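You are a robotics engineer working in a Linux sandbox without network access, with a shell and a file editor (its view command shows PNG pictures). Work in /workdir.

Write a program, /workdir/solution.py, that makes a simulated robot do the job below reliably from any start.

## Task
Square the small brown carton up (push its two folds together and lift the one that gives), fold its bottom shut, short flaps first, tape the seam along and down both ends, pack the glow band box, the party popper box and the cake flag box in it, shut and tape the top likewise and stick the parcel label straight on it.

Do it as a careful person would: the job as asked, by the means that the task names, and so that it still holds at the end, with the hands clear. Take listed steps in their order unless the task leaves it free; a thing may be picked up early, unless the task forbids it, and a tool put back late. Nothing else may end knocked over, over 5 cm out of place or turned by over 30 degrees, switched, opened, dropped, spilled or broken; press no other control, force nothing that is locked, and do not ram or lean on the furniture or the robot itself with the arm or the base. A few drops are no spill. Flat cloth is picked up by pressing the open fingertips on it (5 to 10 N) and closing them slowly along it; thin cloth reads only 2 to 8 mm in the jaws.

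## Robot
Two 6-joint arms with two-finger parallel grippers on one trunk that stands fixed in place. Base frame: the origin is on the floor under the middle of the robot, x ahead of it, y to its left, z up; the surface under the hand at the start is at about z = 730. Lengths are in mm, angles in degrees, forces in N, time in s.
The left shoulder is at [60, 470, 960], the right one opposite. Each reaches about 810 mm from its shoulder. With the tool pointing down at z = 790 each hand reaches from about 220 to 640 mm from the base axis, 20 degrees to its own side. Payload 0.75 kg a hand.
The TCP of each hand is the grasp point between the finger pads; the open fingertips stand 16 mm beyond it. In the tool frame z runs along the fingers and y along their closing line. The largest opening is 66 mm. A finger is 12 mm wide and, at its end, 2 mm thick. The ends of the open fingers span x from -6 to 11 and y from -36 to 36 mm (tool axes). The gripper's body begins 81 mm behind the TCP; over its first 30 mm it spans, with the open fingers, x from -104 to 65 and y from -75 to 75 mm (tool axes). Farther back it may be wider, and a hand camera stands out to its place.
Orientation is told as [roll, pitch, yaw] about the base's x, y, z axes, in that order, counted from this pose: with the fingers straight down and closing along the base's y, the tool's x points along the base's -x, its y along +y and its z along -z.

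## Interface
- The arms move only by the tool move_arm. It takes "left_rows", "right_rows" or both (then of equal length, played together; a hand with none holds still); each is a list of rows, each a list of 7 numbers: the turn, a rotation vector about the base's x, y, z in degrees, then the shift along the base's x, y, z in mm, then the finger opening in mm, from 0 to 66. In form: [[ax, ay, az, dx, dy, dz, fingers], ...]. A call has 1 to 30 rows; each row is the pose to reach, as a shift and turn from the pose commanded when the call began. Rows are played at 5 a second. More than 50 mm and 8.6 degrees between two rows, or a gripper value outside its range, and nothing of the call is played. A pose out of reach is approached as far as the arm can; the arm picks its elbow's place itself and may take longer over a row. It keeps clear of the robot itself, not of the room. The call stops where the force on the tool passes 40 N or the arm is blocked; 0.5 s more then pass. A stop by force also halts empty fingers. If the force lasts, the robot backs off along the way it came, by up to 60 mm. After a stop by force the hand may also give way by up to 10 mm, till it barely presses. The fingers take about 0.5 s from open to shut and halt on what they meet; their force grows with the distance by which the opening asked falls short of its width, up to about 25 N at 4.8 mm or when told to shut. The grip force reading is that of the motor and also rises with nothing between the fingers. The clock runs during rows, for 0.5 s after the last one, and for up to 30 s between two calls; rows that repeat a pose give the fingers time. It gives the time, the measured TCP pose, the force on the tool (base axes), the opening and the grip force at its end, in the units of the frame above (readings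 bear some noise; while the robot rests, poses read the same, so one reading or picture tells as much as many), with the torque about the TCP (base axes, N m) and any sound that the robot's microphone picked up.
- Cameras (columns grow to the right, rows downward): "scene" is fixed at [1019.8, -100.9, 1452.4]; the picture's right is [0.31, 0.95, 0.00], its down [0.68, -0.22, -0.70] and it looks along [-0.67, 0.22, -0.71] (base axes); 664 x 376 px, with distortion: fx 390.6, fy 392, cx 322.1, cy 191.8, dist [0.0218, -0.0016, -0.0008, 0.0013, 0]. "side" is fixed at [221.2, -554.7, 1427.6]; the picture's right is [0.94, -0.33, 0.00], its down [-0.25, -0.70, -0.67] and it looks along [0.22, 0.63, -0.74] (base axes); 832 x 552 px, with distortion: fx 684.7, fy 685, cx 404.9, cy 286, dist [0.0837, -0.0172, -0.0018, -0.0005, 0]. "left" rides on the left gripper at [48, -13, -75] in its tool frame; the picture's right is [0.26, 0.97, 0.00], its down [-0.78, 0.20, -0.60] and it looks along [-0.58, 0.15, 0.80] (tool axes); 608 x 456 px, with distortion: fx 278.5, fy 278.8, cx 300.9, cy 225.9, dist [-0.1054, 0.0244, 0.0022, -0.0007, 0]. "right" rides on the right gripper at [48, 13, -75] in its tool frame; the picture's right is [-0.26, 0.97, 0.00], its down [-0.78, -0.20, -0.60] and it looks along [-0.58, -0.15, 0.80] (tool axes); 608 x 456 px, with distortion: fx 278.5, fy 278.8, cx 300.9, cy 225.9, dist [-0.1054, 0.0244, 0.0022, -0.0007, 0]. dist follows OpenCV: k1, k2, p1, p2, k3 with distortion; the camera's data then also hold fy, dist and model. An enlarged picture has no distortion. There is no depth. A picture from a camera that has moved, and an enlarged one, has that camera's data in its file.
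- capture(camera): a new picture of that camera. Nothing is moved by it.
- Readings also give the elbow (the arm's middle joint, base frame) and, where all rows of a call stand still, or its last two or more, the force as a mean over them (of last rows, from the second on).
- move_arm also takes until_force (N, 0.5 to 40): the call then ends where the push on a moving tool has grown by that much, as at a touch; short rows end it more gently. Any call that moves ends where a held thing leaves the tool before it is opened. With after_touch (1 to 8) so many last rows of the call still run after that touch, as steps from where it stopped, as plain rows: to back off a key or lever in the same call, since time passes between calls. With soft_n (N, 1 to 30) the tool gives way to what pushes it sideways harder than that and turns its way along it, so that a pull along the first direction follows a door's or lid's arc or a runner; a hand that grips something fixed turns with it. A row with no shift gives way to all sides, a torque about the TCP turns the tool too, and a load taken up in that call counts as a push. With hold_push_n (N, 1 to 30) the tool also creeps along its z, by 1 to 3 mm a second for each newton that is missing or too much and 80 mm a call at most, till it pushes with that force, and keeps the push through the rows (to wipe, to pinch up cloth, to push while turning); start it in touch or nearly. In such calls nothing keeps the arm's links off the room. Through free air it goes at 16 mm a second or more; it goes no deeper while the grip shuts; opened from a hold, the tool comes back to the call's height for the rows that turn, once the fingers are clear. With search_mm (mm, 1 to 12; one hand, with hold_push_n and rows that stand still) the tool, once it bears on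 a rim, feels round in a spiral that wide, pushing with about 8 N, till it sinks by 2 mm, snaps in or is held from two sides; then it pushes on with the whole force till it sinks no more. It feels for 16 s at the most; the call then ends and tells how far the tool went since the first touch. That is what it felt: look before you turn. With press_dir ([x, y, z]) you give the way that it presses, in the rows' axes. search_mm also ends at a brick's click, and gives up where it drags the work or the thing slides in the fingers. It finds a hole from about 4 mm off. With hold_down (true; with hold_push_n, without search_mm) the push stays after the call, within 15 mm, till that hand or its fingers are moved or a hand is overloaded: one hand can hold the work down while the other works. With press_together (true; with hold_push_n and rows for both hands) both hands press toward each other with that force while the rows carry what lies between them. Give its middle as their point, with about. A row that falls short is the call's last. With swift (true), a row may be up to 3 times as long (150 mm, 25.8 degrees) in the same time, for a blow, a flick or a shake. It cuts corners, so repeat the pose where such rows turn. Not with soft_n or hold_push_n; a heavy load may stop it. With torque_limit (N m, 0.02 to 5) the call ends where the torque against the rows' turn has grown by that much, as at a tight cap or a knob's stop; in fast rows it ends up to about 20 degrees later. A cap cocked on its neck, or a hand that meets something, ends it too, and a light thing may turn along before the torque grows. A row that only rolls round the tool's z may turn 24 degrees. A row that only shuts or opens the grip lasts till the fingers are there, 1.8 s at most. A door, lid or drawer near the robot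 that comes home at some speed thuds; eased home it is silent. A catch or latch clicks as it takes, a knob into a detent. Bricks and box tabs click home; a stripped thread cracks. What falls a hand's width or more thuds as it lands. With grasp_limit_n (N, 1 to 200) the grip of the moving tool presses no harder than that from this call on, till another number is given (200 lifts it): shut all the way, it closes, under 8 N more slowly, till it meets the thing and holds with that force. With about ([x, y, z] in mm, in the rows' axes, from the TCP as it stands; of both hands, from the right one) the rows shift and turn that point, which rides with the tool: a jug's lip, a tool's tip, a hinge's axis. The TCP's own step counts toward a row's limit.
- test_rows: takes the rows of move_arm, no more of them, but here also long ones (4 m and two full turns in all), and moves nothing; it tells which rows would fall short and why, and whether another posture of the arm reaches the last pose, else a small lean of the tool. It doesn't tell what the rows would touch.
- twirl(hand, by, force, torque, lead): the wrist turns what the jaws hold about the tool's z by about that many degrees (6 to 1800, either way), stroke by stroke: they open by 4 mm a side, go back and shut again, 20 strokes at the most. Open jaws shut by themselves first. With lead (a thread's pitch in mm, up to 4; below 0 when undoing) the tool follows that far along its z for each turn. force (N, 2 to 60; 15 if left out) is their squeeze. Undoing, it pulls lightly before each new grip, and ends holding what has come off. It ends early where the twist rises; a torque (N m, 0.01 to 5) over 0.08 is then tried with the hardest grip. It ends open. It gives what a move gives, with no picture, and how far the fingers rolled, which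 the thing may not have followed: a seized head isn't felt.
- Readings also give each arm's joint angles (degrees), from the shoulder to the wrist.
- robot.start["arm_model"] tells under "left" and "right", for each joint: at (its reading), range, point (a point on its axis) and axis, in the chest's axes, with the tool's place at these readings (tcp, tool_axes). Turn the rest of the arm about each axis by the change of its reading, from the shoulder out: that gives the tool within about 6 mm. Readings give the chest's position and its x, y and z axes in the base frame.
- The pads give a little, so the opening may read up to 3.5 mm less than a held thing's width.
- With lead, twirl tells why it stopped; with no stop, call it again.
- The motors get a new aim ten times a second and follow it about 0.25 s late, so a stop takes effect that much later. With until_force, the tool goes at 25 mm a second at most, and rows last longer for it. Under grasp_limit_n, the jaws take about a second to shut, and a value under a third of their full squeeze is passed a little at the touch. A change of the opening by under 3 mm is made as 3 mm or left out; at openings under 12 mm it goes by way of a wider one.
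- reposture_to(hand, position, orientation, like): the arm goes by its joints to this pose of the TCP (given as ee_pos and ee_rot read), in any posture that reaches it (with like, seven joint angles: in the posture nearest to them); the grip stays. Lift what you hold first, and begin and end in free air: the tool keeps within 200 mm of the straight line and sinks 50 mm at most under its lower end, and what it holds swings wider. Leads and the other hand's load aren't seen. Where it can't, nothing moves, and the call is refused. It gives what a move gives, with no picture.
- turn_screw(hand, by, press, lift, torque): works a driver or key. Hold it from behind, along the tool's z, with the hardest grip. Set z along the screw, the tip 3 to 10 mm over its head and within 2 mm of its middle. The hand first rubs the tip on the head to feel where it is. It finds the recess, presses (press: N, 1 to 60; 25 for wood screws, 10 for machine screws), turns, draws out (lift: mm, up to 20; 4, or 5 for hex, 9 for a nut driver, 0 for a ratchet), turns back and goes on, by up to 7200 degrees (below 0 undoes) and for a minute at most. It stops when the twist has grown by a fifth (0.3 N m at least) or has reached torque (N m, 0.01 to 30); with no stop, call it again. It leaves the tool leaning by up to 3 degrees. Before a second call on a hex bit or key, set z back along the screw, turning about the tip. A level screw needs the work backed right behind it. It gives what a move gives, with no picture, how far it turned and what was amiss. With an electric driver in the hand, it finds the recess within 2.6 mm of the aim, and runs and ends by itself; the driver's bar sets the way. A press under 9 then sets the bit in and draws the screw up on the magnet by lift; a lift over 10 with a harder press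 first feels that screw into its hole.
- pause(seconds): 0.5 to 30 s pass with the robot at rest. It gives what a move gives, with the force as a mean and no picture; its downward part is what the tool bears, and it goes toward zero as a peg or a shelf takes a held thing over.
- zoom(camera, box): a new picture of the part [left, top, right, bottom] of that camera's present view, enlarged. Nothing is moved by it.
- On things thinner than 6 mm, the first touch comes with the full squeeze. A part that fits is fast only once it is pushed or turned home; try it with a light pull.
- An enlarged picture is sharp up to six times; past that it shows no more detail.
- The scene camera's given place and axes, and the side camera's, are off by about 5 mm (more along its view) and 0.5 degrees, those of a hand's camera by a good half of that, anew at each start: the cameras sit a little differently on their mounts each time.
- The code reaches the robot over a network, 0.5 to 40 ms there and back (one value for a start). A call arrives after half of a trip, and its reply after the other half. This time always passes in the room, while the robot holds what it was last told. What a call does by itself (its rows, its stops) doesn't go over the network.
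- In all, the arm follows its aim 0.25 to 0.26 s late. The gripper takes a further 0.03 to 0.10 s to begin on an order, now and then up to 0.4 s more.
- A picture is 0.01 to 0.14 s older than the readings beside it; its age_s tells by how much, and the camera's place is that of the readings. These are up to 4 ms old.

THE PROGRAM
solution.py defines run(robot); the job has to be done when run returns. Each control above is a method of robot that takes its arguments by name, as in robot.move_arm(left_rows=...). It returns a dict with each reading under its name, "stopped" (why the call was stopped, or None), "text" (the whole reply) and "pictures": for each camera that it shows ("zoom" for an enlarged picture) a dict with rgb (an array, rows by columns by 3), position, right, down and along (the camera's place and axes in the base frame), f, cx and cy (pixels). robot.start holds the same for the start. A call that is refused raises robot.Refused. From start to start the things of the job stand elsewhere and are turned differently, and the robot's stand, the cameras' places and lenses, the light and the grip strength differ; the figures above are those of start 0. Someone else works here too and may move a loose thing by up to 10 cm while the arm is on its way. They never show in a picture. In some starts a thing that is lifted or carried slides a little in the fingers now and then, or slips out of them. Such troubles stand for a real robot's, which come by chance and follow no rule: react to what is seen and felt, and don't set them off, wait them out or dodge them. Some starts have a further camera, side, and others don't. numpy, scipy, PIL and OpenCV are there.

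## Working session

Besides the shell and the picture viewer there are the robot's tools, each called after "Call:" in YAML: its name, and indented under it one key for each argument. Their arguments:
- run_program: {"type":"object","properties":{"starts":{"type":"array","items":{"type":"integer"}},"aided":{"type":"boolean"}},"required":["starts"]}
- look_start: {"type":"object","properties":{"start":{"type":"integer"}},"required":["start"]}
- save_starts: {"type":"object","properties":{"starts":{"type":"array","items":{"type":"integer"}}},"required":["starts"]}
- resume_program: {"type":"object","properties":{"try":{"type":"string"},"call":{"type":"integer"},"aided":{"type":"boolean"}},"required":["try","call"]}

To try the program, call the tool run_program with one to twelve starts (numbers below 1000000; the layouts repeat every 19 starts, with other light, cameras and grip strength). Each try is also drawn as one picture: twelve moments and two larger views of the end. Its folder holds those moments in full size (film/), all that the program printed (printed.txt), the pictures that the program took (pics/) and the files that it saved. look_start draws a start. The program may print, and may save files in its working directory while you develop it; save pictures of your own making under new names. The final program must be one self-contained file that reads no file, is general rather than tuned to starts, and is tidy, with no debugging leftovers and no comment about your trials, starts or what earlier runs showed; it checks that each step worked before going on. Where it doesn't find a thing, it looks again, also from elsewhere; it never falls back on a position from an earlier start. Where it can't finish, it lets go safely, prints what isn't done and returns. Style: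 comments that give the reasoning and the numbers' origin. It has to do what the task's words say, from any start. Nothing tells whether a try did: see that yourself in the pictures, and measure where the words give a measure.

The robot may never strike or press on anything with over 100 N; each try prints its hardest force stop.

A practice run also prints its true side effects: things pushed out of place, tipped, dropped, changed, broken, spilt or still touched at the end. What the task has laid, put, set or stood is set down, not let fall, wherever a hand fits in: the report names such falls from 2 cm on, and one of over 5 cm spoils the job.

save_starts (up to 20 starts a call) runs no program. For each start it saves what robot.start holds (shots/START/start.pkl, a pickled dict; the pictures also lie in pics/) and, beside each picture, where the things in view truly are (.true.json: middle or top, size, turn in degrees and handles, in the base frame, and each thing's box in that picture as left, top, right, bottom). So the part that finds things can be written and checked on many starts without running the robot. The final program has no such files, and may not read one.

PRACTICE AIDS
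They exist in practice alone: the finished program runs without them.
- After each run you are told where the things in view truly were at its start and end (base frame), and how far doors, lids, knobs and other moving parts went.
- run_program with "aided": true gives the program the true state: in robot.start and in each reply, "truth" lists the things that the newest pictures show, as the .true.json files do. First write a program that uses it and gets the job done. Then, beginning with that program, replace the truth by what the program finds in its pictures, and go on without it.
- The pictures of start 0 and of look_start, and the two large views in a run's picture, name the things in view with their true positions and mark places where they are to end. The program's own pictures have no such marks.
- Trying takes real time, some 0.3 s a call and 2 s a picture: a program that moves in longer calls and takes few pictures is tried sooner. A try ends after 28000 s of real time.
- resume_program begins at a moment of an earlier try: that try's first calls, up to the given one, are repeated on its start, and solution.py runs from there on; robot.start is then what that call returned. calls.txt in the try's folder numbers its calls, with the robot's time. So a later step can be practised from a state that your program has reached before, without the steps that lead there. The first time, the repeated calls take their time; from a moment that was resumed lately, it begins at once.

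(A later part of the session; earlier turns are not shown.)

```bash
        sheet = gaps(moved(rim, vec(*carton.place, TABLE + 4), Rz(carton.az - 90)), self.blocks('table', 'carton')).min()
        return min(self.ease(way + [plan.press(137, 0)]), sheet if carton.shear < 15 else 99,
                   self.ease([clamp_stop(done.c, done.az, 0, (-12, 35), 15)], HANDS) + 8)

    def best_squaring(self, cartons):
        def merit(plan):
            far = norm(plan.carton.place - self.carton.place) + 2 * abs(plan.carton.az - self.carton.az)
            return min(self.squaring_room(plan), 22) - far / 100 - norm(plan.result().place - (370, -10)) / 25
        return max((Squaring(carton, slide) for carton in cartons for slide in (100, 120, 140)), key=merit)

    def drag(self, goal):
        start = self.carton
        between = [start.but(place=start.place + k * (goal.place - start.place), az=start.az + k * (goal.az - start.az))
                   for k in (.25, .5, .75, 1)]
        self.approach(drag_stop(start, 40))
        self.move([drag_stop(start, 12), drag_stop(start, -8)] + [drag_stop(carton, -8) for carton in between], step=10)
        self.move([drag_stop(goal, 50)], step=25)
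        self.see_carton(place=goal.place, az=goal.az)

    def square(self):
        self.see_carton()
        for attempt in range(5):
            if self.carton.shear < 15:
                goal = self.best_squaring(self.carton.but(place=(x, y), az=az) for x in range(320, 441, 20)
                                          for y in range(-10, 51, 15) for az in (70, 80, 90, 100))
                for _ in range(3):
                    if self.squaring_room(self.best_squaring([self.carton])) > min(12, self.squaring_room(goal) - 5):
                        break
                    self.drag(goal.carton)
            self.push_open(self.best_squaring([self.carton]), (2.1, 3., 1.3, 2.6, .7)[attempt])
            if self.carton.shear > 78:
                return
        raise Trouble('the carton does not stay open')

    def push_open(self, plan, height):
        start, u = plan.carton.shear, plan.carton.u
        self.approach(plan.squeeze(start, 0, 12, 40, 40))
        if start < 15:
            self.move([plan.squeeze(2, 0, 12, 14, 14), plan.squeeze(2, 0, 12, -3.5, -4.2)], step=8)
            plan.level = {h: self.error(h)[2] - 3.5 for h in HANDS}
            start = 2
        self.move([plan.squeeze(start, 0, 16, 4, height + 4), plan.squeeze(start, 0, 7, .3, height)], step=5)
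        self.settle(*HANDS)
        self.move([plan.squeeze(start, force, -2, .3, height) for force in (3, 16 if start < 15 else 8)], step=3)
        for angles in ((7, 10, 15, 20), (25, 30, 35, 40, 45), (50, 55, 60, 65, 70), (75, 80, 85, 90)):
            way = [plan.squeeze(a, np.interp(a, [15, 45, 75], [20, 12, 8]), -2, .3 if a < 25 else 1, height)
                   for a in angles if a > start]
            if way:
                self.move(way, step=4 if angles[0] < 20 else 8)
                if angles[-1] < 50 and (self.error('right') - self.error('left')) @ u > 6:
                    self.move([plan.squeeze(angles[-1], 0, 20, 10, 10), plan.squeeze(angles[-1], 0, 20, 60, 60)], step=15)
                    self.see_carton()
                    return
        self.move([plan.press(95, 10, 30), plan.press(104, 19, 5)], step=8)
        left = self.goal('left')[0]
        self.move([{'left': (left + 15 * u + 10 * Z, None, None, 0 * Z)}, {'left': (left + 40 * u + 120 * Z,)}], step=20)
        self.move([plan.press(a, force) for a, force in ((108, 18), (112, 15), (118, 12), (126, 10), (133, 9), (137, 9))], step=5)
        self.move([plan.press(a, force) for a, force in ((130, 7), (120, 6), (110, 5), (100, 3), (92, 1))]
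                  + [plan.press(85, 0, up=15), plan.press(80, 0, up=60)], step=8)
        self.see_carton(place=plan.result().place, shear=88.)

    # ------------------------------------------------------------ turning the carton

    def roll(self, goal, hold, height):
        """Lift the carton between flat fingertips and roll it a quarter turn away from the robot."""
        start = self.carton

        def at(k, z, gap=0., force=14., up=0.):
            place = start.place + k * (goal.place - start.place)
            return clamp_stop(vec(*place, z), start.az + k * (goal.az - start.az), 90 * k, hold, gap, force, up)

        low, end = start.c[2], goal.c[2]
        self.approach(at(0, low, 25, 0, 60), flipped=HANDS)
        self.move([at(0, low, 15, 0)])
        self.settle(*HANDS)
        self.move([at(0, low)], step=4)
        self.move([at(k, height) for k in np.linspace(0, 1, 15)] + [at(1, end + 15)], step=20)
        self.move([at(1, end - 1), at(1, end - 1, 0, 0), at(1, end, 15, 0)], step=4)
        self.move([at(1, end, 35, 0, 30), at(1, end, 45, 0, 110)])
        self.carton = goal
        self.see_carton()

    def stand_up(self):
        self.roll(Carton(SPOT - 15 * X, 81.), (-12, 35), 915)

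    def turn_over(self):
        self.roll(Carton((470, 10), 90., lying=True, lower=90.), (-48, 12), 895)
        start, goal = self.carton, Carton(SPOT + 10 * X, 85., lower=90.)

        def at(k, opening, lift=0., back=0., up=0.):
            M = Rz(start.az + k * (goal.az - start.az) - 90) @ Ry(90 * k)
            c = vec(*(start.place + k * (goal.place - start.place)), TABLE + lift + 78.5 * cos(90 * k) + 52 * sin(90 * k))
            R = M @ lean(0, 59)
            return {h: (c + M @ vec(-110, s * 111.7, 20) - back * R[:, 2] + up * Z, R, opening) for h, s in SIDE.items()}

        self.approach(at(0, 40, back=55, up=30))
        self.move([at(0, 40, back=50), at(0, 40)], step=12)
        self.settle(*HANDS)
        self.move([at(0, 0), at(0, 0), at(0, 0)], grasp_limit_n=200)
        self.move([at(k, 0, 18) for k in np.linspace(0, 1, 13)], step=15)
        self.move([at(1, 0, -1)], step=5)
        self.move([at(1, 40, -1)] * 3 + [at(1, 40, up=50)], step=15)
        self.carton = goal
        self.see_carton()

    def shove(self, place, by):
        """Slide and turn the shut carton between the pads of two fingers. Both hands reach it only
        while the line between them lies within 45 degrees of the robot's y."""
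        def at(c, line, out, force=0., up=0.):
            stop = {}
            for h, s in SIDE.items():
                side, pad = s * heading(line), (1, s * 33, 16)
                R = tool(-sin(33) * side - cos(33) * Z, heading(line))
                stop[h] = (*tip(c + out * side + (32 + up) * Z, R, pad), 66, wrench(-force * side, R @ pad))
            return stop

        for _ in range(6):
            start = self.carton
            quarters = int(np.ceil(((42 if by >= 0 else 48) - start.az) / 90))
            line, half = start.az + 90 * quarters, (113.5, 78.5)[quarters % 2]
            part, end = np.clip(by, min(0, 45 - line), max(0, 135 - line)), vec(*place[:2], start.c[2])
            self.approach(at(start.c, line, half + 15, 0, 40))
            self.move([at(start.c, line, half + 12)], step=20)
            self.move([at(start.c, line, half, 7)], step=6)
            self.move([at(start.c + k * (end - start.c), line + k * part, half, 7) for k in np.linspace(0, 1, 10)], step=20, twist=5)
            self.move([at(end, line + part, half), at(end, line + part, half + 10), at(end, line + part, half + 8, 0, 40)], step=12)
            self.see_carton(place=end, az=start.az + part)
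            by -= self.carton.az - start.az
            if abs(by) < 5 and norm(self.carton.place - place[:2]) < 20:
                self.note('carton', self.carton.but(az=self.carton.az % 180))
                return
        raise Trouble('the carton does not turn')

    def turn_round(self):
        self.shove(SPOT, 264 - self.carton.az)

    # ------------------------------------------------------------ flaps

    def fold_short(self):
        carton, u = self.carton, self.carton.u
        deepest = 130 if carton.lower else 135

        def at(angle, reach, tilt, out=0., up=0.):
            stop = {}
            for h, s in SIDE.items():
                place = carton.c + s * u * (111.7 + out - reach * sin(angle) + 1.75 * cos(angle)) \
                    + Z * (46.2 + up + reach * cos(angle) + 1.75 * sin(angle))
                stop[h] = (*tip(place, tool(-s * sin(tilt) * u - cos(tilt) * Z, u), (0, -s * 35, 16)), 66)
            return stop

        self.approach(at(0, 55, 15, 25, 50))
        self.move([at(0, 55, 15, 15)])
        self.settle(*HANDS)
        self.move([at(a, np.interp(a, [0, 60], [55, 38]), np.interp(a, [60, 135], [15, 22]))
                   for a in [*range(0, 121, 15), deepest]] + [at(deepest, 38, 22)] * 5, step=8)
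        self.move([at(a, 38, 20) for a in (120, 100, 80, 60)] + [at(30, 70, 15, 20, 60)], step=15)
        self.see_carton(upper=(62, carton.upper[1], 62, carton.upper[3]))

    def shut(self):
        def edge(h, inward, up=0., out=0., force=0., folded=0., flap_force=0., over=None):
            across, R, outer = flap_hand(h, carton.az, 56, folded)
            normal, hinge = across * cos(folded) + Z * sin(folded), carton.c + 50.3 * Z + 76.7 * across
            place = hinge + SIDE[h] * (110 + out) * carton.u + (up - 1) * Z - inward * across
            opening = 66 if over is None else min(66, (hinge - place) @ normal - 10.25 - over)
            contact = vec(15.2, -outer * (opening / 2 + 12), -17)
            push = wrench(-force * Z, R @ contact) + wrench(-flap_force * normal, R @ vec(0, outer * opening / 2, 0))
            return {h: (*tip(place, R, contact), opening, push)}

        def both(*where, **how):
            return {**edge('left', *where, **how), **edge('right', *where, **how)}

        def withdraw(h):
            (p, R), opening = self.goal(h), self.grip[h]
            self.move([{h: (p + 5 * Z, R, opening + 12, 0 * Z)}, {h: (p + 8 * Z - 65 * R[:, 2], R, opening + 16)}], step=10)
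            self.shift(h, 60 * Z)

        def near(angle, force=0., up=0.):
            across, R, _ = flap_hand('right', carton.az, 22, (angle - 90) * .6)
            normal = across * cos(angle) + Z * sin(angle)
            place = carton.c - 35 * carton.u + across * (76.7 - 52 * sin(angle)) + Z * (50.3 + 52 * cos(angle) + up)
            return {'right': (*tip(place + 1.75 * normal, R, (7, 0, 16)), 0, -force * unit(normal + Z))}

        def far(angle, force=0., out=0., up=0.):
            across, R, outer = flap_hand('left', carton.az, 35, 0, far=True)
            normal, reach = across * cos(angle) + Z * sin(angle), np.interp(angle, [0, 90], [55, 43])
            place = carton.c + 80 * carton.u + across * (76.7 - reach * sin(angle)) + Z * (50.3 + reach * cos(angle) + up)
            return {'left': (*tip(place + (1.75 + out) * normal, R, (7, outer * 33, 16)), 66, -force * normal)}

        carton = self.carton
        self.approach(both(54, 46, 50))
        self.move([both(54, 46, 3), both(74, 44)], step=15)
        self.settle(*HANDS)
        self.move([both(74, 10, force=3), both(74, 0, force=7), both(74, 0, force=13)], step=6)
        self.move([both(74, force=13, folded=a, flap_force=np.interp(a, [0, 40], [1, 3]), over=np.interp(a, [0, 40, 62], [0, 5, 10]))
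                   for a in (10, 20, 30, 40, 50, 56, 62)], step=6, twist=4)
        withdraw('right')
        self.see_carton(['right'], upper=(88, carton.upper[1], 86, 60))
        carton = self.carton
        self.approach(near(55, up=50))
        self.move([near(55, up=10)], step=25)
        self.move([near(60, 3), near(72, 7)], step=5)
        withdraw('left')
        self.move([near(80, 10), near(90, 20)], step=5)
        self.note('carton', carton.but(upper=(90, carton.upper[1], 90, 90)))
        self.approach(far(-10, 0, 20, 50))
        self.move([far(-10, 0, 15)], step=25)
        self.move([far(a, np.interp(a, [0, 40, 90], [1, 6, 14])) for a in range(0, 91, 10)], step=6)
        self.move([hold_stop(carton, 0, 20, 35), near(90), near(90, up=20)], step=8)
        self.shift('right', 70 * Z - 70 * carton.u)
        self.move([hold_stop(carton, 0, 20)])
        self.see_carton(['right'], upper=(90, 90, 90, 90))

    # ------------------------------------------------------------ tape

    def wind(self, tool_down_to):
        """Turn the wrist with the gun hanging under the upright tool, where its weight keeps it on its stop."""
        q = solve('right', vec(370, -400, 1030), DOWN)
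        for roll in (self.aim['right'][5], tool_down_to):
            self.travel({'right': np.r_[q[:5], roll]})

    def take_gun(self):
        h = 'right'
        for attempt in range(5):
            before = self.things['tape gun']
            gun = self.see('tape gun', h, before.yaw)
            if self.gun_home is None or attempt == 0 and norm(gun.centre - before.centre) > 35:
                self.gun_home = gun
            p, R = gun_grasp(gun)
            self.approach({h: (p + 70 * Z, R, 66)})
            if not self.still_there('tape gun', h):
                continue
            self.move([{h: (p + 35 * Z, R, 50)}, {h: (p,)}], step=12)
            self.settle(h)
            self.move([{h: (p, R, 0)}] * 3, grasp_limit_n=200)
            if 17 < self.width(h) < 27:
                self.held_gun = Gun.held(48.5, 49, 41)
                self.load[h], self.room['tape gun'] = self.held_gun.balls(), []
                try:
                    self.move([{h: (gun_grasp(gun, a)[0] + 10 * Z,)} for a in (10, 20, 30, 40, 55, 70)], step=12)
                    self.shift(h, vec(-40, 0, 50))
                    if self.width(h) > 17:
                        return
                except Dropped:
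                    pass
                self.load[h] = None
                self.note('tape gun', gun)
            self.move([{h: (None, None, 50)}] * 3)
            self.shift(h, 70 * Z)
        raise Trouble('the tape gun can not be picked up')

    def put_gun(self):
        h, gun = 'right', self.gun_home
        p, R = gun_grasp(gun, 55)
        self.wind(solve(h, p, R)[5])
        self.approach({h: (p + 60 * Z, R, 0)})
        self.move([{h: (p + 25 * Z,)}] + [{h: (gun_grasp(gun, a)[0],)} for a in range(50, -1, -10)], step=11)
        self.settle(h)
        self.move([{h: (None, None, 50)}] * 3)
        self.load[h] = None
        self.shift(h, 90 * Z)
        self.note('tape gun', gun)

    def tape_half(self):
        if not self.push['left'].any():
            self.approach(hold_stop(self.carton, 40))
            self.move([hold_stop(self.carton, 12), hold_stop(self.carton, 0, 5), hold_stop(self.carton, 0, 20)], step=6)
        self.take_gun()
        for _ in range(3):
            if self.strip():
                break
        self.put_gun()
        self.go('left', self.goal('left')[0] + 3 * Z, push=0 * Z, step=6)
        self.shift('left', 60 * Z)
        self.see_carton()

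    def strip(self):
        h, carton, u = 'right', self.carton, self.carton.u
        top, edge = carton.c + 64.5 * Z, carton.c + 52.5 * Z - 113.5 * u

        def at(roller, slope, force=0 * Z, az=carton.az):
            return gun_stop(self.held_gun, roller, az + 180, slope, force)

        ready = at(top - 90 * u + 30 * Z, 15)
        if self.aim[h][5] < 60:
            self.wind(solve(h, *ready[h][:2])[5])
        self.approach(ready)
        self.move([ready])
        self.held_gun = fit_held_gun([self.picture(k) for k in HANDS], self.pose(h), self.held_gun) or self.held_gun
        self.move([at(top + 15 * u + 20 * Z, 15)], step=25)
        self.settle(h)
        self.heard = []
        self.move([at(top + 15 * u, 15), at(top + 15 * u - 22 * Z, 15, -7 * Z)], step=4)
        self.move([at(top - 104 * u - 22 * Z, 15, -7 * Z)], step=6)
        stuck = self.heard.count('rip') >= 2 and 'snap' not in self.heard
        self.move([at(top - 112 * u - 10 * Z, 15, -6 * Z), at(edge - 25 * u + 5 * Z, 12), at(edge - 25 * u - 14 * Z, 5)], step=4, twist=3)
        wall = edge - 12 * u
        for _ in range(5):
            self.move([at(wall - 14 * Z, 5, 8 * u)], step=3)
            p, R = self.pose(h)
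            off = (p + R @ self.held_gun.at(Gun.ROLLER) - wall) @ u
            wall = wall + off * u
            if abs(off) < 1.5:
                break
        self.move([at(wall - 56 * Z, 5, 8 * u)], step=4)
        away = min(carton.az, 84)
        self.move([at(wall - 20 * u - 56 * Z, 5), at(wall - 110 * u - 20 * Z, 10, az=away)], step=8)
        self.shift(h, 40 * u + 90 * Z)
        return stuck

    # ------------------------------------------------------------ packing

    def spread(self):
        carton = self.carton

        def at(out, z):
            return {h: (*tip(carton.c + s * out * carton.v + z * Z, lean(carton.az + 90 + 90 * s, 30), (2, 0, 16)), 0)
                    for h, s in SIDE.items()}

        self.approach(at(58, 155))
        self.move([at(60, 100)], step=15)
        self.move([at(75, 100), at(100, 98), at(100, 98), at(100, 98)], step=6)
        self.move([at(60, 100), at(60, 155)], step=15)
        self.see_carton(upper=(0, -8, 0, -8))

    def pack(self, name):
        h, along, across, tilt, pitch, ahead = self.PACKING[name]
        (length, width, height), carton = BOXES[name], self.carton
        inside = turn(-tilt * carton.u) @ lean(carton.az + 90 + 90 * SIDE[h], pitch)
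        roll = solve(h, carton.c + along * carton.u + 100 * Z, inside)[5]

        def facing(box):
            options = [(solve(h, box.centre + 20 * Z, lean(az, pitch)), az) for az in (box.yaw, box.yaw + 180)]
            return min(options, key=lambda o: 999 if comfort(h, o[0]) < 0 else abs(o[0][5] - roll))[1]

        for _ in range(5):
            box = self.see(name, h, facing(self.things[name]) + 180)
            R = lean(facing(box), pitch)
            p = box.centre + (height / 2 - 1) * Z - ahead * heading(facing(box))
            middle = (box.centre - p) @ R
            self.approach({h: (p + 50 * Z, R, 66)})
            if not self.still_there(name, h):
                continue
            self.go(h, p + 28 * Z, g=min(66, width + 20))
            self.settle(h)
            self.go(h, p, step=8)
            self.go(h, g=0, grasp_limit_n=12)
            self.go(h)
            if abs(self.width(h) - width) < 6:
                self.load[h] = moved(np.array(lattice(np.linspace(-1, 1, 7) * (length / 2 - 20), [0], [0], 27), float),
                                     middle, R.T @ box.R)
                self.room[name] = []
                try:
                    self.go(h, p + 170 * Z, step=20)
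                    if self.width(h) > width - 8:
                        break
                except Dropped:
                    pass
                self.load[h] = None
                self.note(name, box)
            self.move([{h: (None, None, 66)}] * 3)
            self.shift(h, 60 * Z)
        else:
            raise Trouble(f'the {name} can not be picked up')

        floor = TABLE + 9 + width / 2 * abs(sin(tilt)) + height / 2 * cos(tilt)
        clear = np.clip(along, length / 2 - 95, 95 - length / 2)

        def at(shift, up, opening=0):
            return {h: (*tip(vec(*carton.place, floor + up) + shift * carton.u + across * carton.v, inside, middle), opening)}

        self.approach(at(clear, 185))
        self.picture(OTHER[h])
        self.move([at(clear, 55)], step=15)
        self.move([at(along, 50), at(along, 0)], step=8)
        self.move([at(along, 0, width + 8)] * 3)
        self.load[h] = None
        self.move([at(along, 25, width + 8), at(clear, 35, width + 8), at(clear, 185, width + 8)], step=12, grasp_limit_n=200)
        self.see_carton(steep=True)

    # ------------------------------------------------------------ label

    def label_places(self, carton):
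        """The free edge's place and the label's direction for a label lengthwise on either long flap."""
        for side in (1, -1):
            for az in (carton.az + 180, carton.az):
                for shift in (0, 15):
                    yield carton.c + 52.5 * Z + side * 35 * carton.v - (57 + shift) * heading(az), az

    def laying_room(self, carton, edge, az, grasp, flipped):
        way = [label_stop(edge, az, grasp, along, up, 0, 18) for along, up in (self.LAY[0], self.LAY[-1])]
        way.append(label_stop(edge, az, grasp, 14, 8, 10, 18, back=35))
        dabs = [{**way[1], **dab_stop(edge + reach * heading(az), 0)} for reach in (62, 97)]
        return min(self.ease(way + dabs, flipped, ('carton',)), self.ease(way, flipped, blocks=carton.blocks(), fingers=False) + 10)

    def label_plan(self, label):
        edge, plans = label.at((-57, 0, 0)), []
        cartons = [self.carton] + [self.carton.but(place=(x, 20), az=az) for x in (350, 400) for az in (30, 50, 70, 110, 130)]
        for grasp in itertools.product((0, 20, -20, 35, -35, 50, -50, 60, -60), (90, -90)):
            for flipped in (['left'], []):
                way = [label_stop(edge, label.yaw, grasp, 14, back=back) for back in (60, 0)]
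                way += [label_stop(edge, label.yaw, grasp, *stop) for stop in self.PEEL]
                room = self.ease(way, flipped, ('label feeder',))
                bends = [solve('left', *stop['left'][:2]) for stop in way]
                if room > 3 and min(q[4] for q in bends) > 15:
                    for carton in cartons:
                        for place in self.label_places(carton):
                            least = min(room, self.laying_room(carton, *place, grasp, flipped), 15)
                            cost = abs(grasp[0]) / 15 + (carton is not self.carton) * (3 + abs(carton.az - self.carton.az) / 30)
                            plans.append((least - cost - len(plans) * 1e-6, grasp, flipped, carton, place))
        if not plans:
            raise Trouble('the label is out of reach')
        return max(plans, key=lambda plan: plan[0])[1:]

    def label(self):
        h = 'left'
        label = self.things['label feeder']
        label = self.see('label feeder', h, 90).label()
        grasp, flipped, carton, _ = self.label_plan(label)
        if carton is not self.carton:
            self.shove(carton.place, carton.az - self.carton.az)
        edge = label.at((-57, 0, 0))
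        self.approach(label_stop(edge, label.yaw, grasp, 14, 0, back=60), flipped)
        self.move([label_stop(edge, label.yaw, grasp, 14, 0, back=30)], step=10)
        self.settle(h)
        self.picture(h)
        self.move([label_stop(edge, label.yaw, grasp, 14, -1)], step=6)
        self.move([label_stop(edge, label.yaw, grasp, 14, -1, 0)] * 4)
        self.move([label_stop(edge, label.yaw, grasp, *stop, 0) for stop in self.PEEL], step=6)
        p, R = self.goal(h)
        droop = [edge + (reach - 110) * heading(label.yaw) + (90 - reach / 2) * Z + side * heading(label.yaw + 90)
                 for reach in (30, 60, 90) for side in (-20, 20)]
        self.load[h] = np.c_[(np.array(droop) - p) @ R, np.full(6, 22)]
        self.picture(h)

        edge, az = max(self.label_places(self.carton), key=lambda place: min(15, self.laying_room(self.carton, *place, grasp, flipped)))
        ahead = heading(az)

        def at(along, up, opening=0, back=0.):
            return label_stop(edge, az, grasp, along, up, opening, 18, back)

        def dab(reach):
            self.move([dab_stop(edge + reach * ahead, up, force) for up, force in ((12, 0), (0, 3), (0, 8), (12, 0))], step=6)

        self.approach(at(*self.LAY[0]), flipped)
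        self.move([at(*self.LAY[1])], step=10)
        self.settle(h)
        self.picture(h)
        self.watch({'right': self.station('right', edge + 57 * ahead, 300, -90, 35)})
        self.move([at(*stop) for stop in self.LAY[2:]], step=4)
        self.approach(dab_stop(edge + 97 * ahead, 50))
        dab(97)
        dab(62)
        self.move([at(14, 8, 10)] * 3 + [at(14, 8, 10, 35)], step=4)
        self.load[h] = None
        self.move([at(14, 50, 10, 90)], step=15)
        dab(17)
        self.move([dab_stop(edge + 17 * ahead, 70)])
        self.see_carton(steep=True)


def run(robot):
    packer = Packer(robot)
    for name, step in packer.steps():
        step()
E
cat >> w/room.py <<'E'
E
python3 - <<'E'
s=open('/workdir/w/room.py').read()
s=s.replace('''    def part(self, centre, size):
        return Block(self.centre + self.R @ centre, self.R, size)
''','''    def at(self, point):
        return self.centre + self.R @ vec(*point)

    def part(self, centre, size):
        return Block(self.at(centre), self.R, size)

    def blocks(self):
        return [self]


class Feeder(Block):
    """The label feeder; its x runs from the label's free edge into it."""

    def __init__(self, centre, R):
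        super().__init__(centre, R, (118, 120, 75))

    def label(self):
        return self.part((-26, 0, 37.7), (114, 76, .2))

    def blocks(self):
        return [self, self.label()]


class Gun(Block):
    """The tape gun; its x runs from the handle to the nose and its z along the roll's axis."""

    ROLL, ROLLER, WEIGHT = (38, 8.5, 0), (141.5, -50.5, 0), (35, -5, 0)

    def __init__(self, centre, R):
        super().__init__(centre, R, (307, 125, 58))

    @classmethod
    def held(cls, hang, x, z):
        """The gun in the tool's axes, hanging by that angle about the closing line."""
        return cls((x, -16.5, z), Ry(-hang) @ Rx(180))

    def blocks(self):
        return [self.part((69, 0, 0), (170, 125, 58)), self.part((-88, -17, 0), (132, 22, 32))]

    def balls(self):
        parts = lattice(range(-140, -20, 20), [-17], [0], 15) + lattice([141.5], [-50.5], (-17, 0, 17), 13)
        parts += [(38 + 36 * cos(a), 8.5 + 36 * sin(a), z, 18) for a in range(0, 360, 30) for z in (-10, 10)]
        parts += lattice([131], [-28], (-17, 0, 17), 10) + [(110, -40, -20, 12), (80, -35, -20, 12)]
        return moved(np.array(parts, float), self.centre, self.R)
''')
open('/workdir/w/room.py','w').write(s)
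s=open('/workdir/w/eye.py').read()
s=s.replace('''    def on_level(''','''    def hide(self, balls):
        """Leave out what lies behind these balls (x, y, z, radius)."""
        for pixel, local, radius in zip(self.project(balls[:, :3]), (balls[:, :3] - self.p) @ self.R, balls[:, 3] + 6):
            if local[2] > radius and norm(local) < 2.2 * local[2]:
                cv2.circle(self.free, np.int32(pixel), int(self.focal[0] * radius * norm(local) / local[2] ** 2) + 1, 0, -1)

    def on_level(''')
open('/workdir/w/eye.py','w').write(s)
E
cat > w/dev2.py <<'E'


# ================= development harness (not part of the final program)
import pickle, os, sys, time, copy, traceback
_log=open('log.txt','w') if os.getcwd().startswith('/workdir/runs') else sys.stdout
def log(*a): _log.write(' '.join(str(x) for x in a)+'\n'); _log.flush()
def F(v,n=0): return str(np.round(np.asarray(v,float),n).tolist()).replace('.0,',',').replace('.0]',']').replace(', ',',')
class Spy:
    def __init__(s,robot): s.robot=robot; s.Refused=robot.Refused; s.start=robot.start; s.n=0; s.tr={}; s.fresh={}; s.shots=0; s.t0=time.time(); s.take(robot.start)
    def take(s,r):
        s.new={t['name'].replace('small brown ',''):t for t in r.get('truth',[])}
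        for k,t in s.new.items():
            o=s.tr.get(k)
            if o and 'carton' not in k and 'size' in t and norm(vec(*t['centre'])-o['centre'])>25 and not any(v is not None for v in P.load.values()): log(f'#{s.n}   moved',k,o['centre'],t['centre'],t['yaw'])
        s.tr.update(s.new)
    def __getattr__(s,name):
        def call(**a):
            r=getattr(s.robot,name)(**a); s.n+=1; s.take(r)
            if name in('capture','zoom'): s.shots+=1; return r
            if r['stopped']: log(f'#{s.n} STOPPED',r['stopped'][:90])
            f=sys._getframe(1)
            while f and f.f_code.co_name in('call','play','move','go','shift','<lambda>'): f=f.f_back
            s.where=f'{f.f_code.co_name}:{f.f_lineno}'
            return r
        return call
FITS=[]; TRACE=open('trace.txt','w') if _log is not sys.stdout else open(os.devnull,'w')
_play=Arms.play
def play(self,rows,**k):
    n=len(self.heard)
    try: return _play(self,rows,**k)
    finally:
        L=self.last; TRACE.write(f"#{S.n} {S.where} "+' '.join(f"{h[0]} p={F(self.pose(h)[0])} e={F(self.error(h),1)} F={F(L[h+'_contact_force'])} w={L[h+'_width']}" for h in rows[0])+' '+' '.join(self.heard[n:])+'\n'); TRACE.flush()
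Arms.play=play
_picture=Watcher.picture
def picture(self,h):
    v=_picture(self,h); v.truth=S.new; v.index=S.shots; v.call=S.n; v.state=dict(step=P.step,tool={k:self.pose(k) for k in HANDS},width={k:self.width(k) for k in HANDS},room=copy.copy(self.room)); SHOTS.append(v); return v
Watcher.picture=picture; SHOTS=[]
def bare(v):
    d=dict(v.__dict__); d.pop('rgb'); d['free']=cv2.imencode('.png',d['free'])[1]; return {k:x for k,x in d.items() if not k.startswith('_')}
def plain(o):
    if isinstance(o,(Block,Carton,Rig)): return ('obj',type(o).__name__,plain(o.__dict__))
    if isinstance(o,dict): return {k:plain(v) for k,v in o.items()}
    if isinstance(o,(list,tuple)): return type(o)(plain(v) for v in o)
    return o
def live(o):
    if isinstance(o,tuple) and len(o)==3 and isinstance(o[0],str) and o[0]=='obj': x=object.__new__(globals()[o[1]]); x.__dict__.update(live(o[2])); return x
    if isinstance(o,dict): return {k:live(v) for k,v in o.items()}
    if isinstance(o,(list,tuple)): return type(o)(live(v) for v in o)
    return o
def true_thing(name,T):
    t=T.get({'tape gun':'red tape gun'}.get(name,name))
    if not t: return None
    if name=='tape gun': return Gun(t['centre'],Rz(t['yaw']))
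    if name=='label feeder':
        return Feeder(vec(*t['centre'][:2],776.5),Rz(t['yaw']+90))
    return Block(t['centre'],Rz(t['yaw']),t['size'])
def true_carton(T,guess):
    t=T.get('carton')
    if not t: return None
    az=guess.az+wrap(t['yaw']-guess.az,180); c=vec(*t['centre']); u,v=heading(az),heading(az-90)
    a=[T[k]['now'] for k in('carton right wall','carton left wall') if k in T]+[180-T[k]['now'] for k in('carton back wall',) if k in T]; a=a[0] if a else guess.shear
    if t['tilt']<45 or t['tilt']>135:
        lower=guess.lower; g=guess.but(lying=True,az=az,shear=a if not lower else 90.,place=c-(75*cos(a)*u if not lower else 0))
    else:
        s=np.sign((guess.c-c)@v); e=1 if s>0 else -1; own=heading(t['yaw']+180)
        g=guess.but(lying=False,az=az,place=c+s*(1.75+75*sin(a))*v-75*cos(a)*own,shear=a if (own@u)*s>0 else 180-a)
    up=list(guess.upper); ends='top' if guess.lower else 'bottom'
    for k,f in T.items():
        if k.endswith(ends+' flap') and not g.lying:
            d=vec(*f['centre'])-g.c; short='left' in k or 'right' in k
            up[(0 if d@u>0 else 2) if short else (1 if d@v>0 else 3)]=f['now']
    return g.but(upper=up)
def true_held(T,pose):
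    t=T.get('red tape gun')
    if not t: return None
    p,R=pose; c=(t['centre']-p)@R; d=(vec(*t['centre'])-t['handles'][0])@R
    return Gun.held(atan2(d[2],d[0]),c[0],c[2])
def merged(views):
    T={}
    for v in views: T.update(v.truth)
    return T
def tell(o):
    if o is None: return 'None'
    if isinstance(o,Carton): return f"{F(o.place,1)} az {o.az:.1f} sh {o.shear:.0f} {F(o.upper)}"
    if abs(o.R[2,2])<.9: return f"{F(o.centre,1)} hang {atan2(o.R[2,0],o.R[0,0]):.1f}"
    return f"{F(o.centre,1)} yaw {o.yaw:.1f}"
REAL={k:globals().get(k) for k in('find_things','fit_carton','fit_thing','stays','fit_held_gun')}
USE=set()
def record(kind,views,guess,true,*args,name=''):
    FITS.append(plain(dict(kind=kind,name=name,views=[v.index for v in views],guess=guess,true=true,step=P.step,call=S.n,pose=P.pose('right'))))
    got=None
    if REAL[kind] and not DRY:
        t=time.time(); got=REAL[kind](*args); t=time.time()-t
    log(f'#{S.n} {name or kind[4:]}','true',tell(true),*(['| seen',tell(got),f'{t:.1f}s'] if REAL[kind] and not DRY else ['| expected',tell(guess)]))
    return got if kind in USE and not DRY else true
def fit_carton(views,guess): return record('fit_carton',views,guess,guess if DRY else true_carton(merged(views[-2:]),guess),views,guess)
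def fit_thing(name,views,guess): return record('fit_thing',views,guess,guess if DRY else true_thing(name,merged(views[-1:])),name,views,guess,name=name)
def fit_held_gun(views,pose,guess): return record('fit_held_gun',views,guess,guess if DRY else true_held(merged(views),pose),views,pose,guess)
def stays(name,view,thing):
    t=true_thing(name,view.truth); ok=DRY or t is None or norm(t.centre-thing.centre)<6
    FITS.append(plain(dict(kind='stays',name=name,views=[view.index],guess=thing,true=t,step=P.step,call=S.n)))
    got=REAL['stays'](name,view,thing) if REAL['stays'] and not DRY else ok
    if not(ok and got): log(f'#{S.n} stays',name,ok,got)
    return got if 'stays' in USE else ok
def find_things(views):
    T=S.tr; out={k:true_thing(k,T) for k in(*BOXES,'tape gun','label feeder','order board','tape gun board')}
    out['carton']=true_carton(T,Carton((400,0),90.,True,2.)); g=out['glow band box']
    if out['tape gun'] is None: out['tape gun']=Gun(vec(*g.at((59.5,-120,0))[:2],768),g.R)
    if out['tape gun board'] is None: out['tape gun board']=Block(vec(*g.at((60.5,-90,0))[:2],734.5),g.R,(350,240,9))
    g=out['party popper box']
    if out['label feeder'] is None: out['label feeder']=Feeder(vec(*g.at((0,141,0))[:2],776.5),g.R@Rz(90))
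    if out['order board'] is None: out['order board']=Block(vec(*g.at((0,40,0))[:2],734.5),g.R,(160,340,9))
    FITS.append(plain(dict(kind='find_things',views=[v.index for v in views],true=out)))
    log(f'#{S.n} friction',*[F(P.friction[h],2)+F(P.sag[h],2) for h in HANDS]); log('  offsets',*[F(P.offset[h],1) for h in HANDS])
    if REAL['find_things'] and not DRY:
        got=REAL['find_things'](views)
        for k in out: log('  ',k,tell(out[k]),'| seen',tell(got.get(k)))
        if 'find_things' in USE: return got
    return out
DRY=False; RESUME=None; UNTIL=99; STATES={}
def dump(): pickle.dump(dict(states=STATES,fits=FITS,shots=plain([bare(v) for v in SHOTS])),open('state.pkl','wb'))
def run(robot):
    global P,S
    P=Packer.__new__(Packer); P.load={}; S=Spy(robot); S.where=''; Packer.__init__(P,S); first=0
    if RESUME:
        d=pickle.load(open(f'/workdir/runs/{RESUME[0]}/state.pkl','rb'))['states']; first=RESUME[1]
        S.n,S.tr,state=d[first]; P.__dict__.update(live(state)); STATES.update({k:v for k,v in d.items() if k<first})
    try:
        for k,(name,step) in list(enumerate(P.steps()))[first:UNTIL]:
            P.step=k; STATES[k]=copy.deepcopy((S.n,S.tr,plain({a:b for a,b in P.__dict__.items() if a not in('robot','last')})))
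            log(f'== {k} {name} at call {S.n}, {time.time()-S.t0:.0f}s'); step()
            if not DRY: dump()
        STATES[k+1]=copy.deepcopy((S.n,S.tr,plain({a:b for a,b in P.__dict__.items() if a not in('robot','last')})))
        log(f'== done at call {S.n}, {time.time()-S.t0:.0f}s')
    except Exception as e: log('FAILED',f'#{S.n}',repr(e),[f'{f.name}:{f.lineno}' for f in traceback.extract_tb(e.__traceback__)][1:])
    if not DRY: dump()
E
cat > w/dry2.py <<'E'
"""kinematic dry run: python3 w/dry2.py [-v] starts..."""
import sys,pickle,os,numpy as np,time
os.chdir('/tmp'); src=open('/workdir/solution.py').read(); sys.path.insert(0,'/workdir/w'); import lay
from scipy.spatial.transform import Rotation as Ro
def dry(n,verbose):
    G={}; exec(compile(src,'solution.py','exec'),G); G['DRY']=True; G['RESUME']=None; G['UNTIL']=99; out=[]; HANDS=G['HANDS']
    G['log']=lambda *a:(print(*a) if verbose else out.append(' '.join(map(str,a))) if a[0] in('FAILED','!') else None)
    G['Rig'].fit=lambda s,v:dict(left=999,right=999); G['Arms'].gauge=lambda s:None; G['View'].hide=lambda s,b:None
    class R:
        class Refused(Exception): pass
        def __init__(s):
            s.start=pickle.load(open(f'/workdir/shots/{n}/start.pkl','rb')); s.start['truth']=[dict(t) for t in lay.things(n).values()]
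            s.q={h:np.delete(np.array(s.start[h+'_joint angles'],float),2) for h in HANDS}; s.rows=0; s.w=dict(left=66,right=66)
        def rep(s):
            r=dict(s.start,stopped=None,text='heard: rip, rip',truth=[])
            for h,q in s.q.items():
                p,T=G['forward'](h,q); r.update({h+'_ee_pos':p,h+'_ee_rot':Ro.from_matrix(T@G['DOWN']).as_euler('xyz',degrees=True),h+'_joint angles':np.insert(q,2,0),h+'_width':s.w[h]})
            return r
        def move_arm(s,**k): s.rows+=len(k.get('left_rows') or k['right_rows'])+2.5; return s.rep()
        def reposture_to(s,hand,like,**k): s.q[hand]=np.delete(like,2); return s.rep()
        def capture(s,camera):
            pic=dict(s.start['pictures'][camera]); q0=np.delete(np.array(s.start[camera+'_joint angles'],float),2); p0,R0=G['forward'](camera,q0); p,R=G['forward'](camera,s.q[camera])
            pic['position']=p+R@R0.T@(pic['position']-p0)
            for a in('right','down','along'): pic[a]=R@R0.T@pic[a]
            return dict(pictures={camera:pic},truth=[])
    r=R(); A=G['Arms']; play=A.play; seen={}
    def p2(self,rows,**k):
        f=sys._getframe(1)
        while f.f_code.co_name in('play','move','go','shift','travel','approach','watch','settle'): f=f.f_back
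        tag=f'{self.step}:{f.f_code.co_name}:{f.f_lineno}'; worst={}
        for x in rows:
            Bs={h:G['arm_balls'](h,x[h][0] if h in x else self.aim[h],x[h][1] if h in x else self.grip[h],self.load[h]) for h in HANDS}
            D={'hands':G['apart'](Bs['left'],Bs['right'])}
            for h in x:
                q=x[h][0]; D[h[0]+' q4']=abs(q[4])-4; D[h[0]+' joints']=G['margin'](q)*2; D[h[0]+' reach']=590-G['norm'](G['links'](h,q)[1]-G['shoulder'](h))
                for name,bl in self.room.items():
                    own=name in('table','carton') or self.step>0 and f.f_code.co_name in('pack','take_gun','put_gun','label','drag') and (name in self.steps()[self.step][0] or 'gun' in name and 'gun' in f.f_code.co_name or name=='label feeder' and f.f_code.co_name=='label' or 'board' in name and f.f_code.co_name=='pack')
                    if bl and not own: D[h[0]+' '+name]=G['gaps'](Bs[h],bl).min()
            for a,d in D.items(): worst[a]=min(worst.get(a,1e9),d)
        bad={a:round(d) for a,d in worst.items() if d<8}
        if bad: G['log']('!',tag,bad)
        for h in rows[0]:
            r.q[h]=rows[-1][h][0]-self.offset[h]; g=rows[-1][h][1]; st=self.steps()[self.step][0]
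            r.w[h]=max(g,22 if 'tap' in st and h=='right' else next((v[1] for a,v in G['BOXES'].items() if a in st),0))
        return play(self,rows,**k)
    A.play=p2; t=time.time(); lp=G['Packer'].label_plan
    def lp2(self,l): x=lp(self,l); G['log']('!','label',x[0],x[1],G['tell'](x[2]),np.round(x[3][1])); return x
    G['Packer'].label_plan=lp2; po=G['Packer'].push_open
    def po2(self,plan,h): G['log']('!','square',G['tell'](plan.carton)[:22],plan.slide,round(self.squaring_room(plan))); return po(self,plan,h)
    G['Packer'].push_open=po2
    G['run'](r); return f'{n}: calls {G["S"].n} pics {G["S"].shots} robot {r.rows/5:.0f}s cpu {time.time()-t:.0f}s\n   '+'\n   '.join(out)
if __name__=='__main__':
    v='-v' in sys.argv; ns=[int(a) for a in sys.argv[1:] if a!='-v'] or range(19)
    from multiprocessing import Pool
    for s in Pool(2).starmap(dry,[(n,v) for n in ns]): print(s)
E
cat > w/mk2.sh <<'E'
#!/bin/sh
# w/mk2.sh 'python line' : dev build
cd /workdir; cat w/core.py w/room.py w/eye.py $(ls w/find.py 2>/dev/null) w/job.py w/dev2.py > solution.py; echo "$1" >> solution.py; python3 -c "import ast;ast.parse(open('solution.py').read())"
E
chmod +x w/mk2.sh; w/mk2.sh; export OMP_NUM_THREADS=1; python3 w/dry2.py 0
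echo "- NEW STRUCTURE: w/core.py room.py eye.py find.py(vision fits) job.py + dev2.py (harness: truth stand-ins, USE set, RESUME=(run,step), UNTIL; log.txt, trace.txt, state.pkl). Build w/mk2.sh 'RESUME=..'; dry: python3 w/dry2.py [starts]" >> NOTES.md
```

```text
0: calls 504 pics 110 robot 991s cpu 13s
   ! square [360,50] az 100.0 sh 2 140 15
   ! 5:take_gun:1220 {'r back of the bench': -68}
   ! 5:take_gun:1221 {'r back of the bench': -51}
   ! 5:wind:1200 {'r back of the bench': -12}
   ! 5:put_gun:1236 {'r back of the bench': -20}
   ! 5:put_gun:1237 {'r back of the bench': -20}
   ! 7:take_gun:1220 {'r back of the bench': -68}
   ! 7:take_gun:1221 {'r back of the bench': -51}
   ! 7:wind:1200 {'r back of the bench': -12}
   ! 7:strip:1288 {'r joints': 7}
   ! 7:put_gun:1236 {'r back of the bench': -20}
   ! 7:put_gun:1237 {'r back of the bench': -20}
   ! 8:turn_over:1083 {'l reach': 1}
   ! 11:pack:1326 {'l label feeder': 7}
   ! 11:pack:1352 {'l reach': 6}
   ! 11:pack:1358 {'l reach': 6}
   ! 15:take_gun:1220 {'r back of the bench': -68}
   ! 15:take_gun:1221 {'r back of the bench': -51}
   ! 15:wind:1200 {'r back of the bench': -12}
   ! 15:put_gun:1236 {'r back of the bench': -20}
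   ! 15:put_gun:1237 {'r back of the bench': -20}
   ! 16:shove:1106 {'l q4': 7}
   ! 16:shove:1106 {'r q4': 6}
   ! 17:take_gun:1220 {'r back of the bench': -68}
   ! 17:take_gun:1221 {'r back of the bench': -51}
   ! 17:wind:1200 {'r back of the bench': -12}
   ! 17:put_gun:1236 {'r back of the bench': -20}
   ! 17:put_gun:1237 {'r back of the bench': -20}
   ! label (0, 90) ['left'] [350,0] az 84.0 sh 90 [90,90,90,90] 264.0
   ! 18:dab:1423 {'hands': 3}
```

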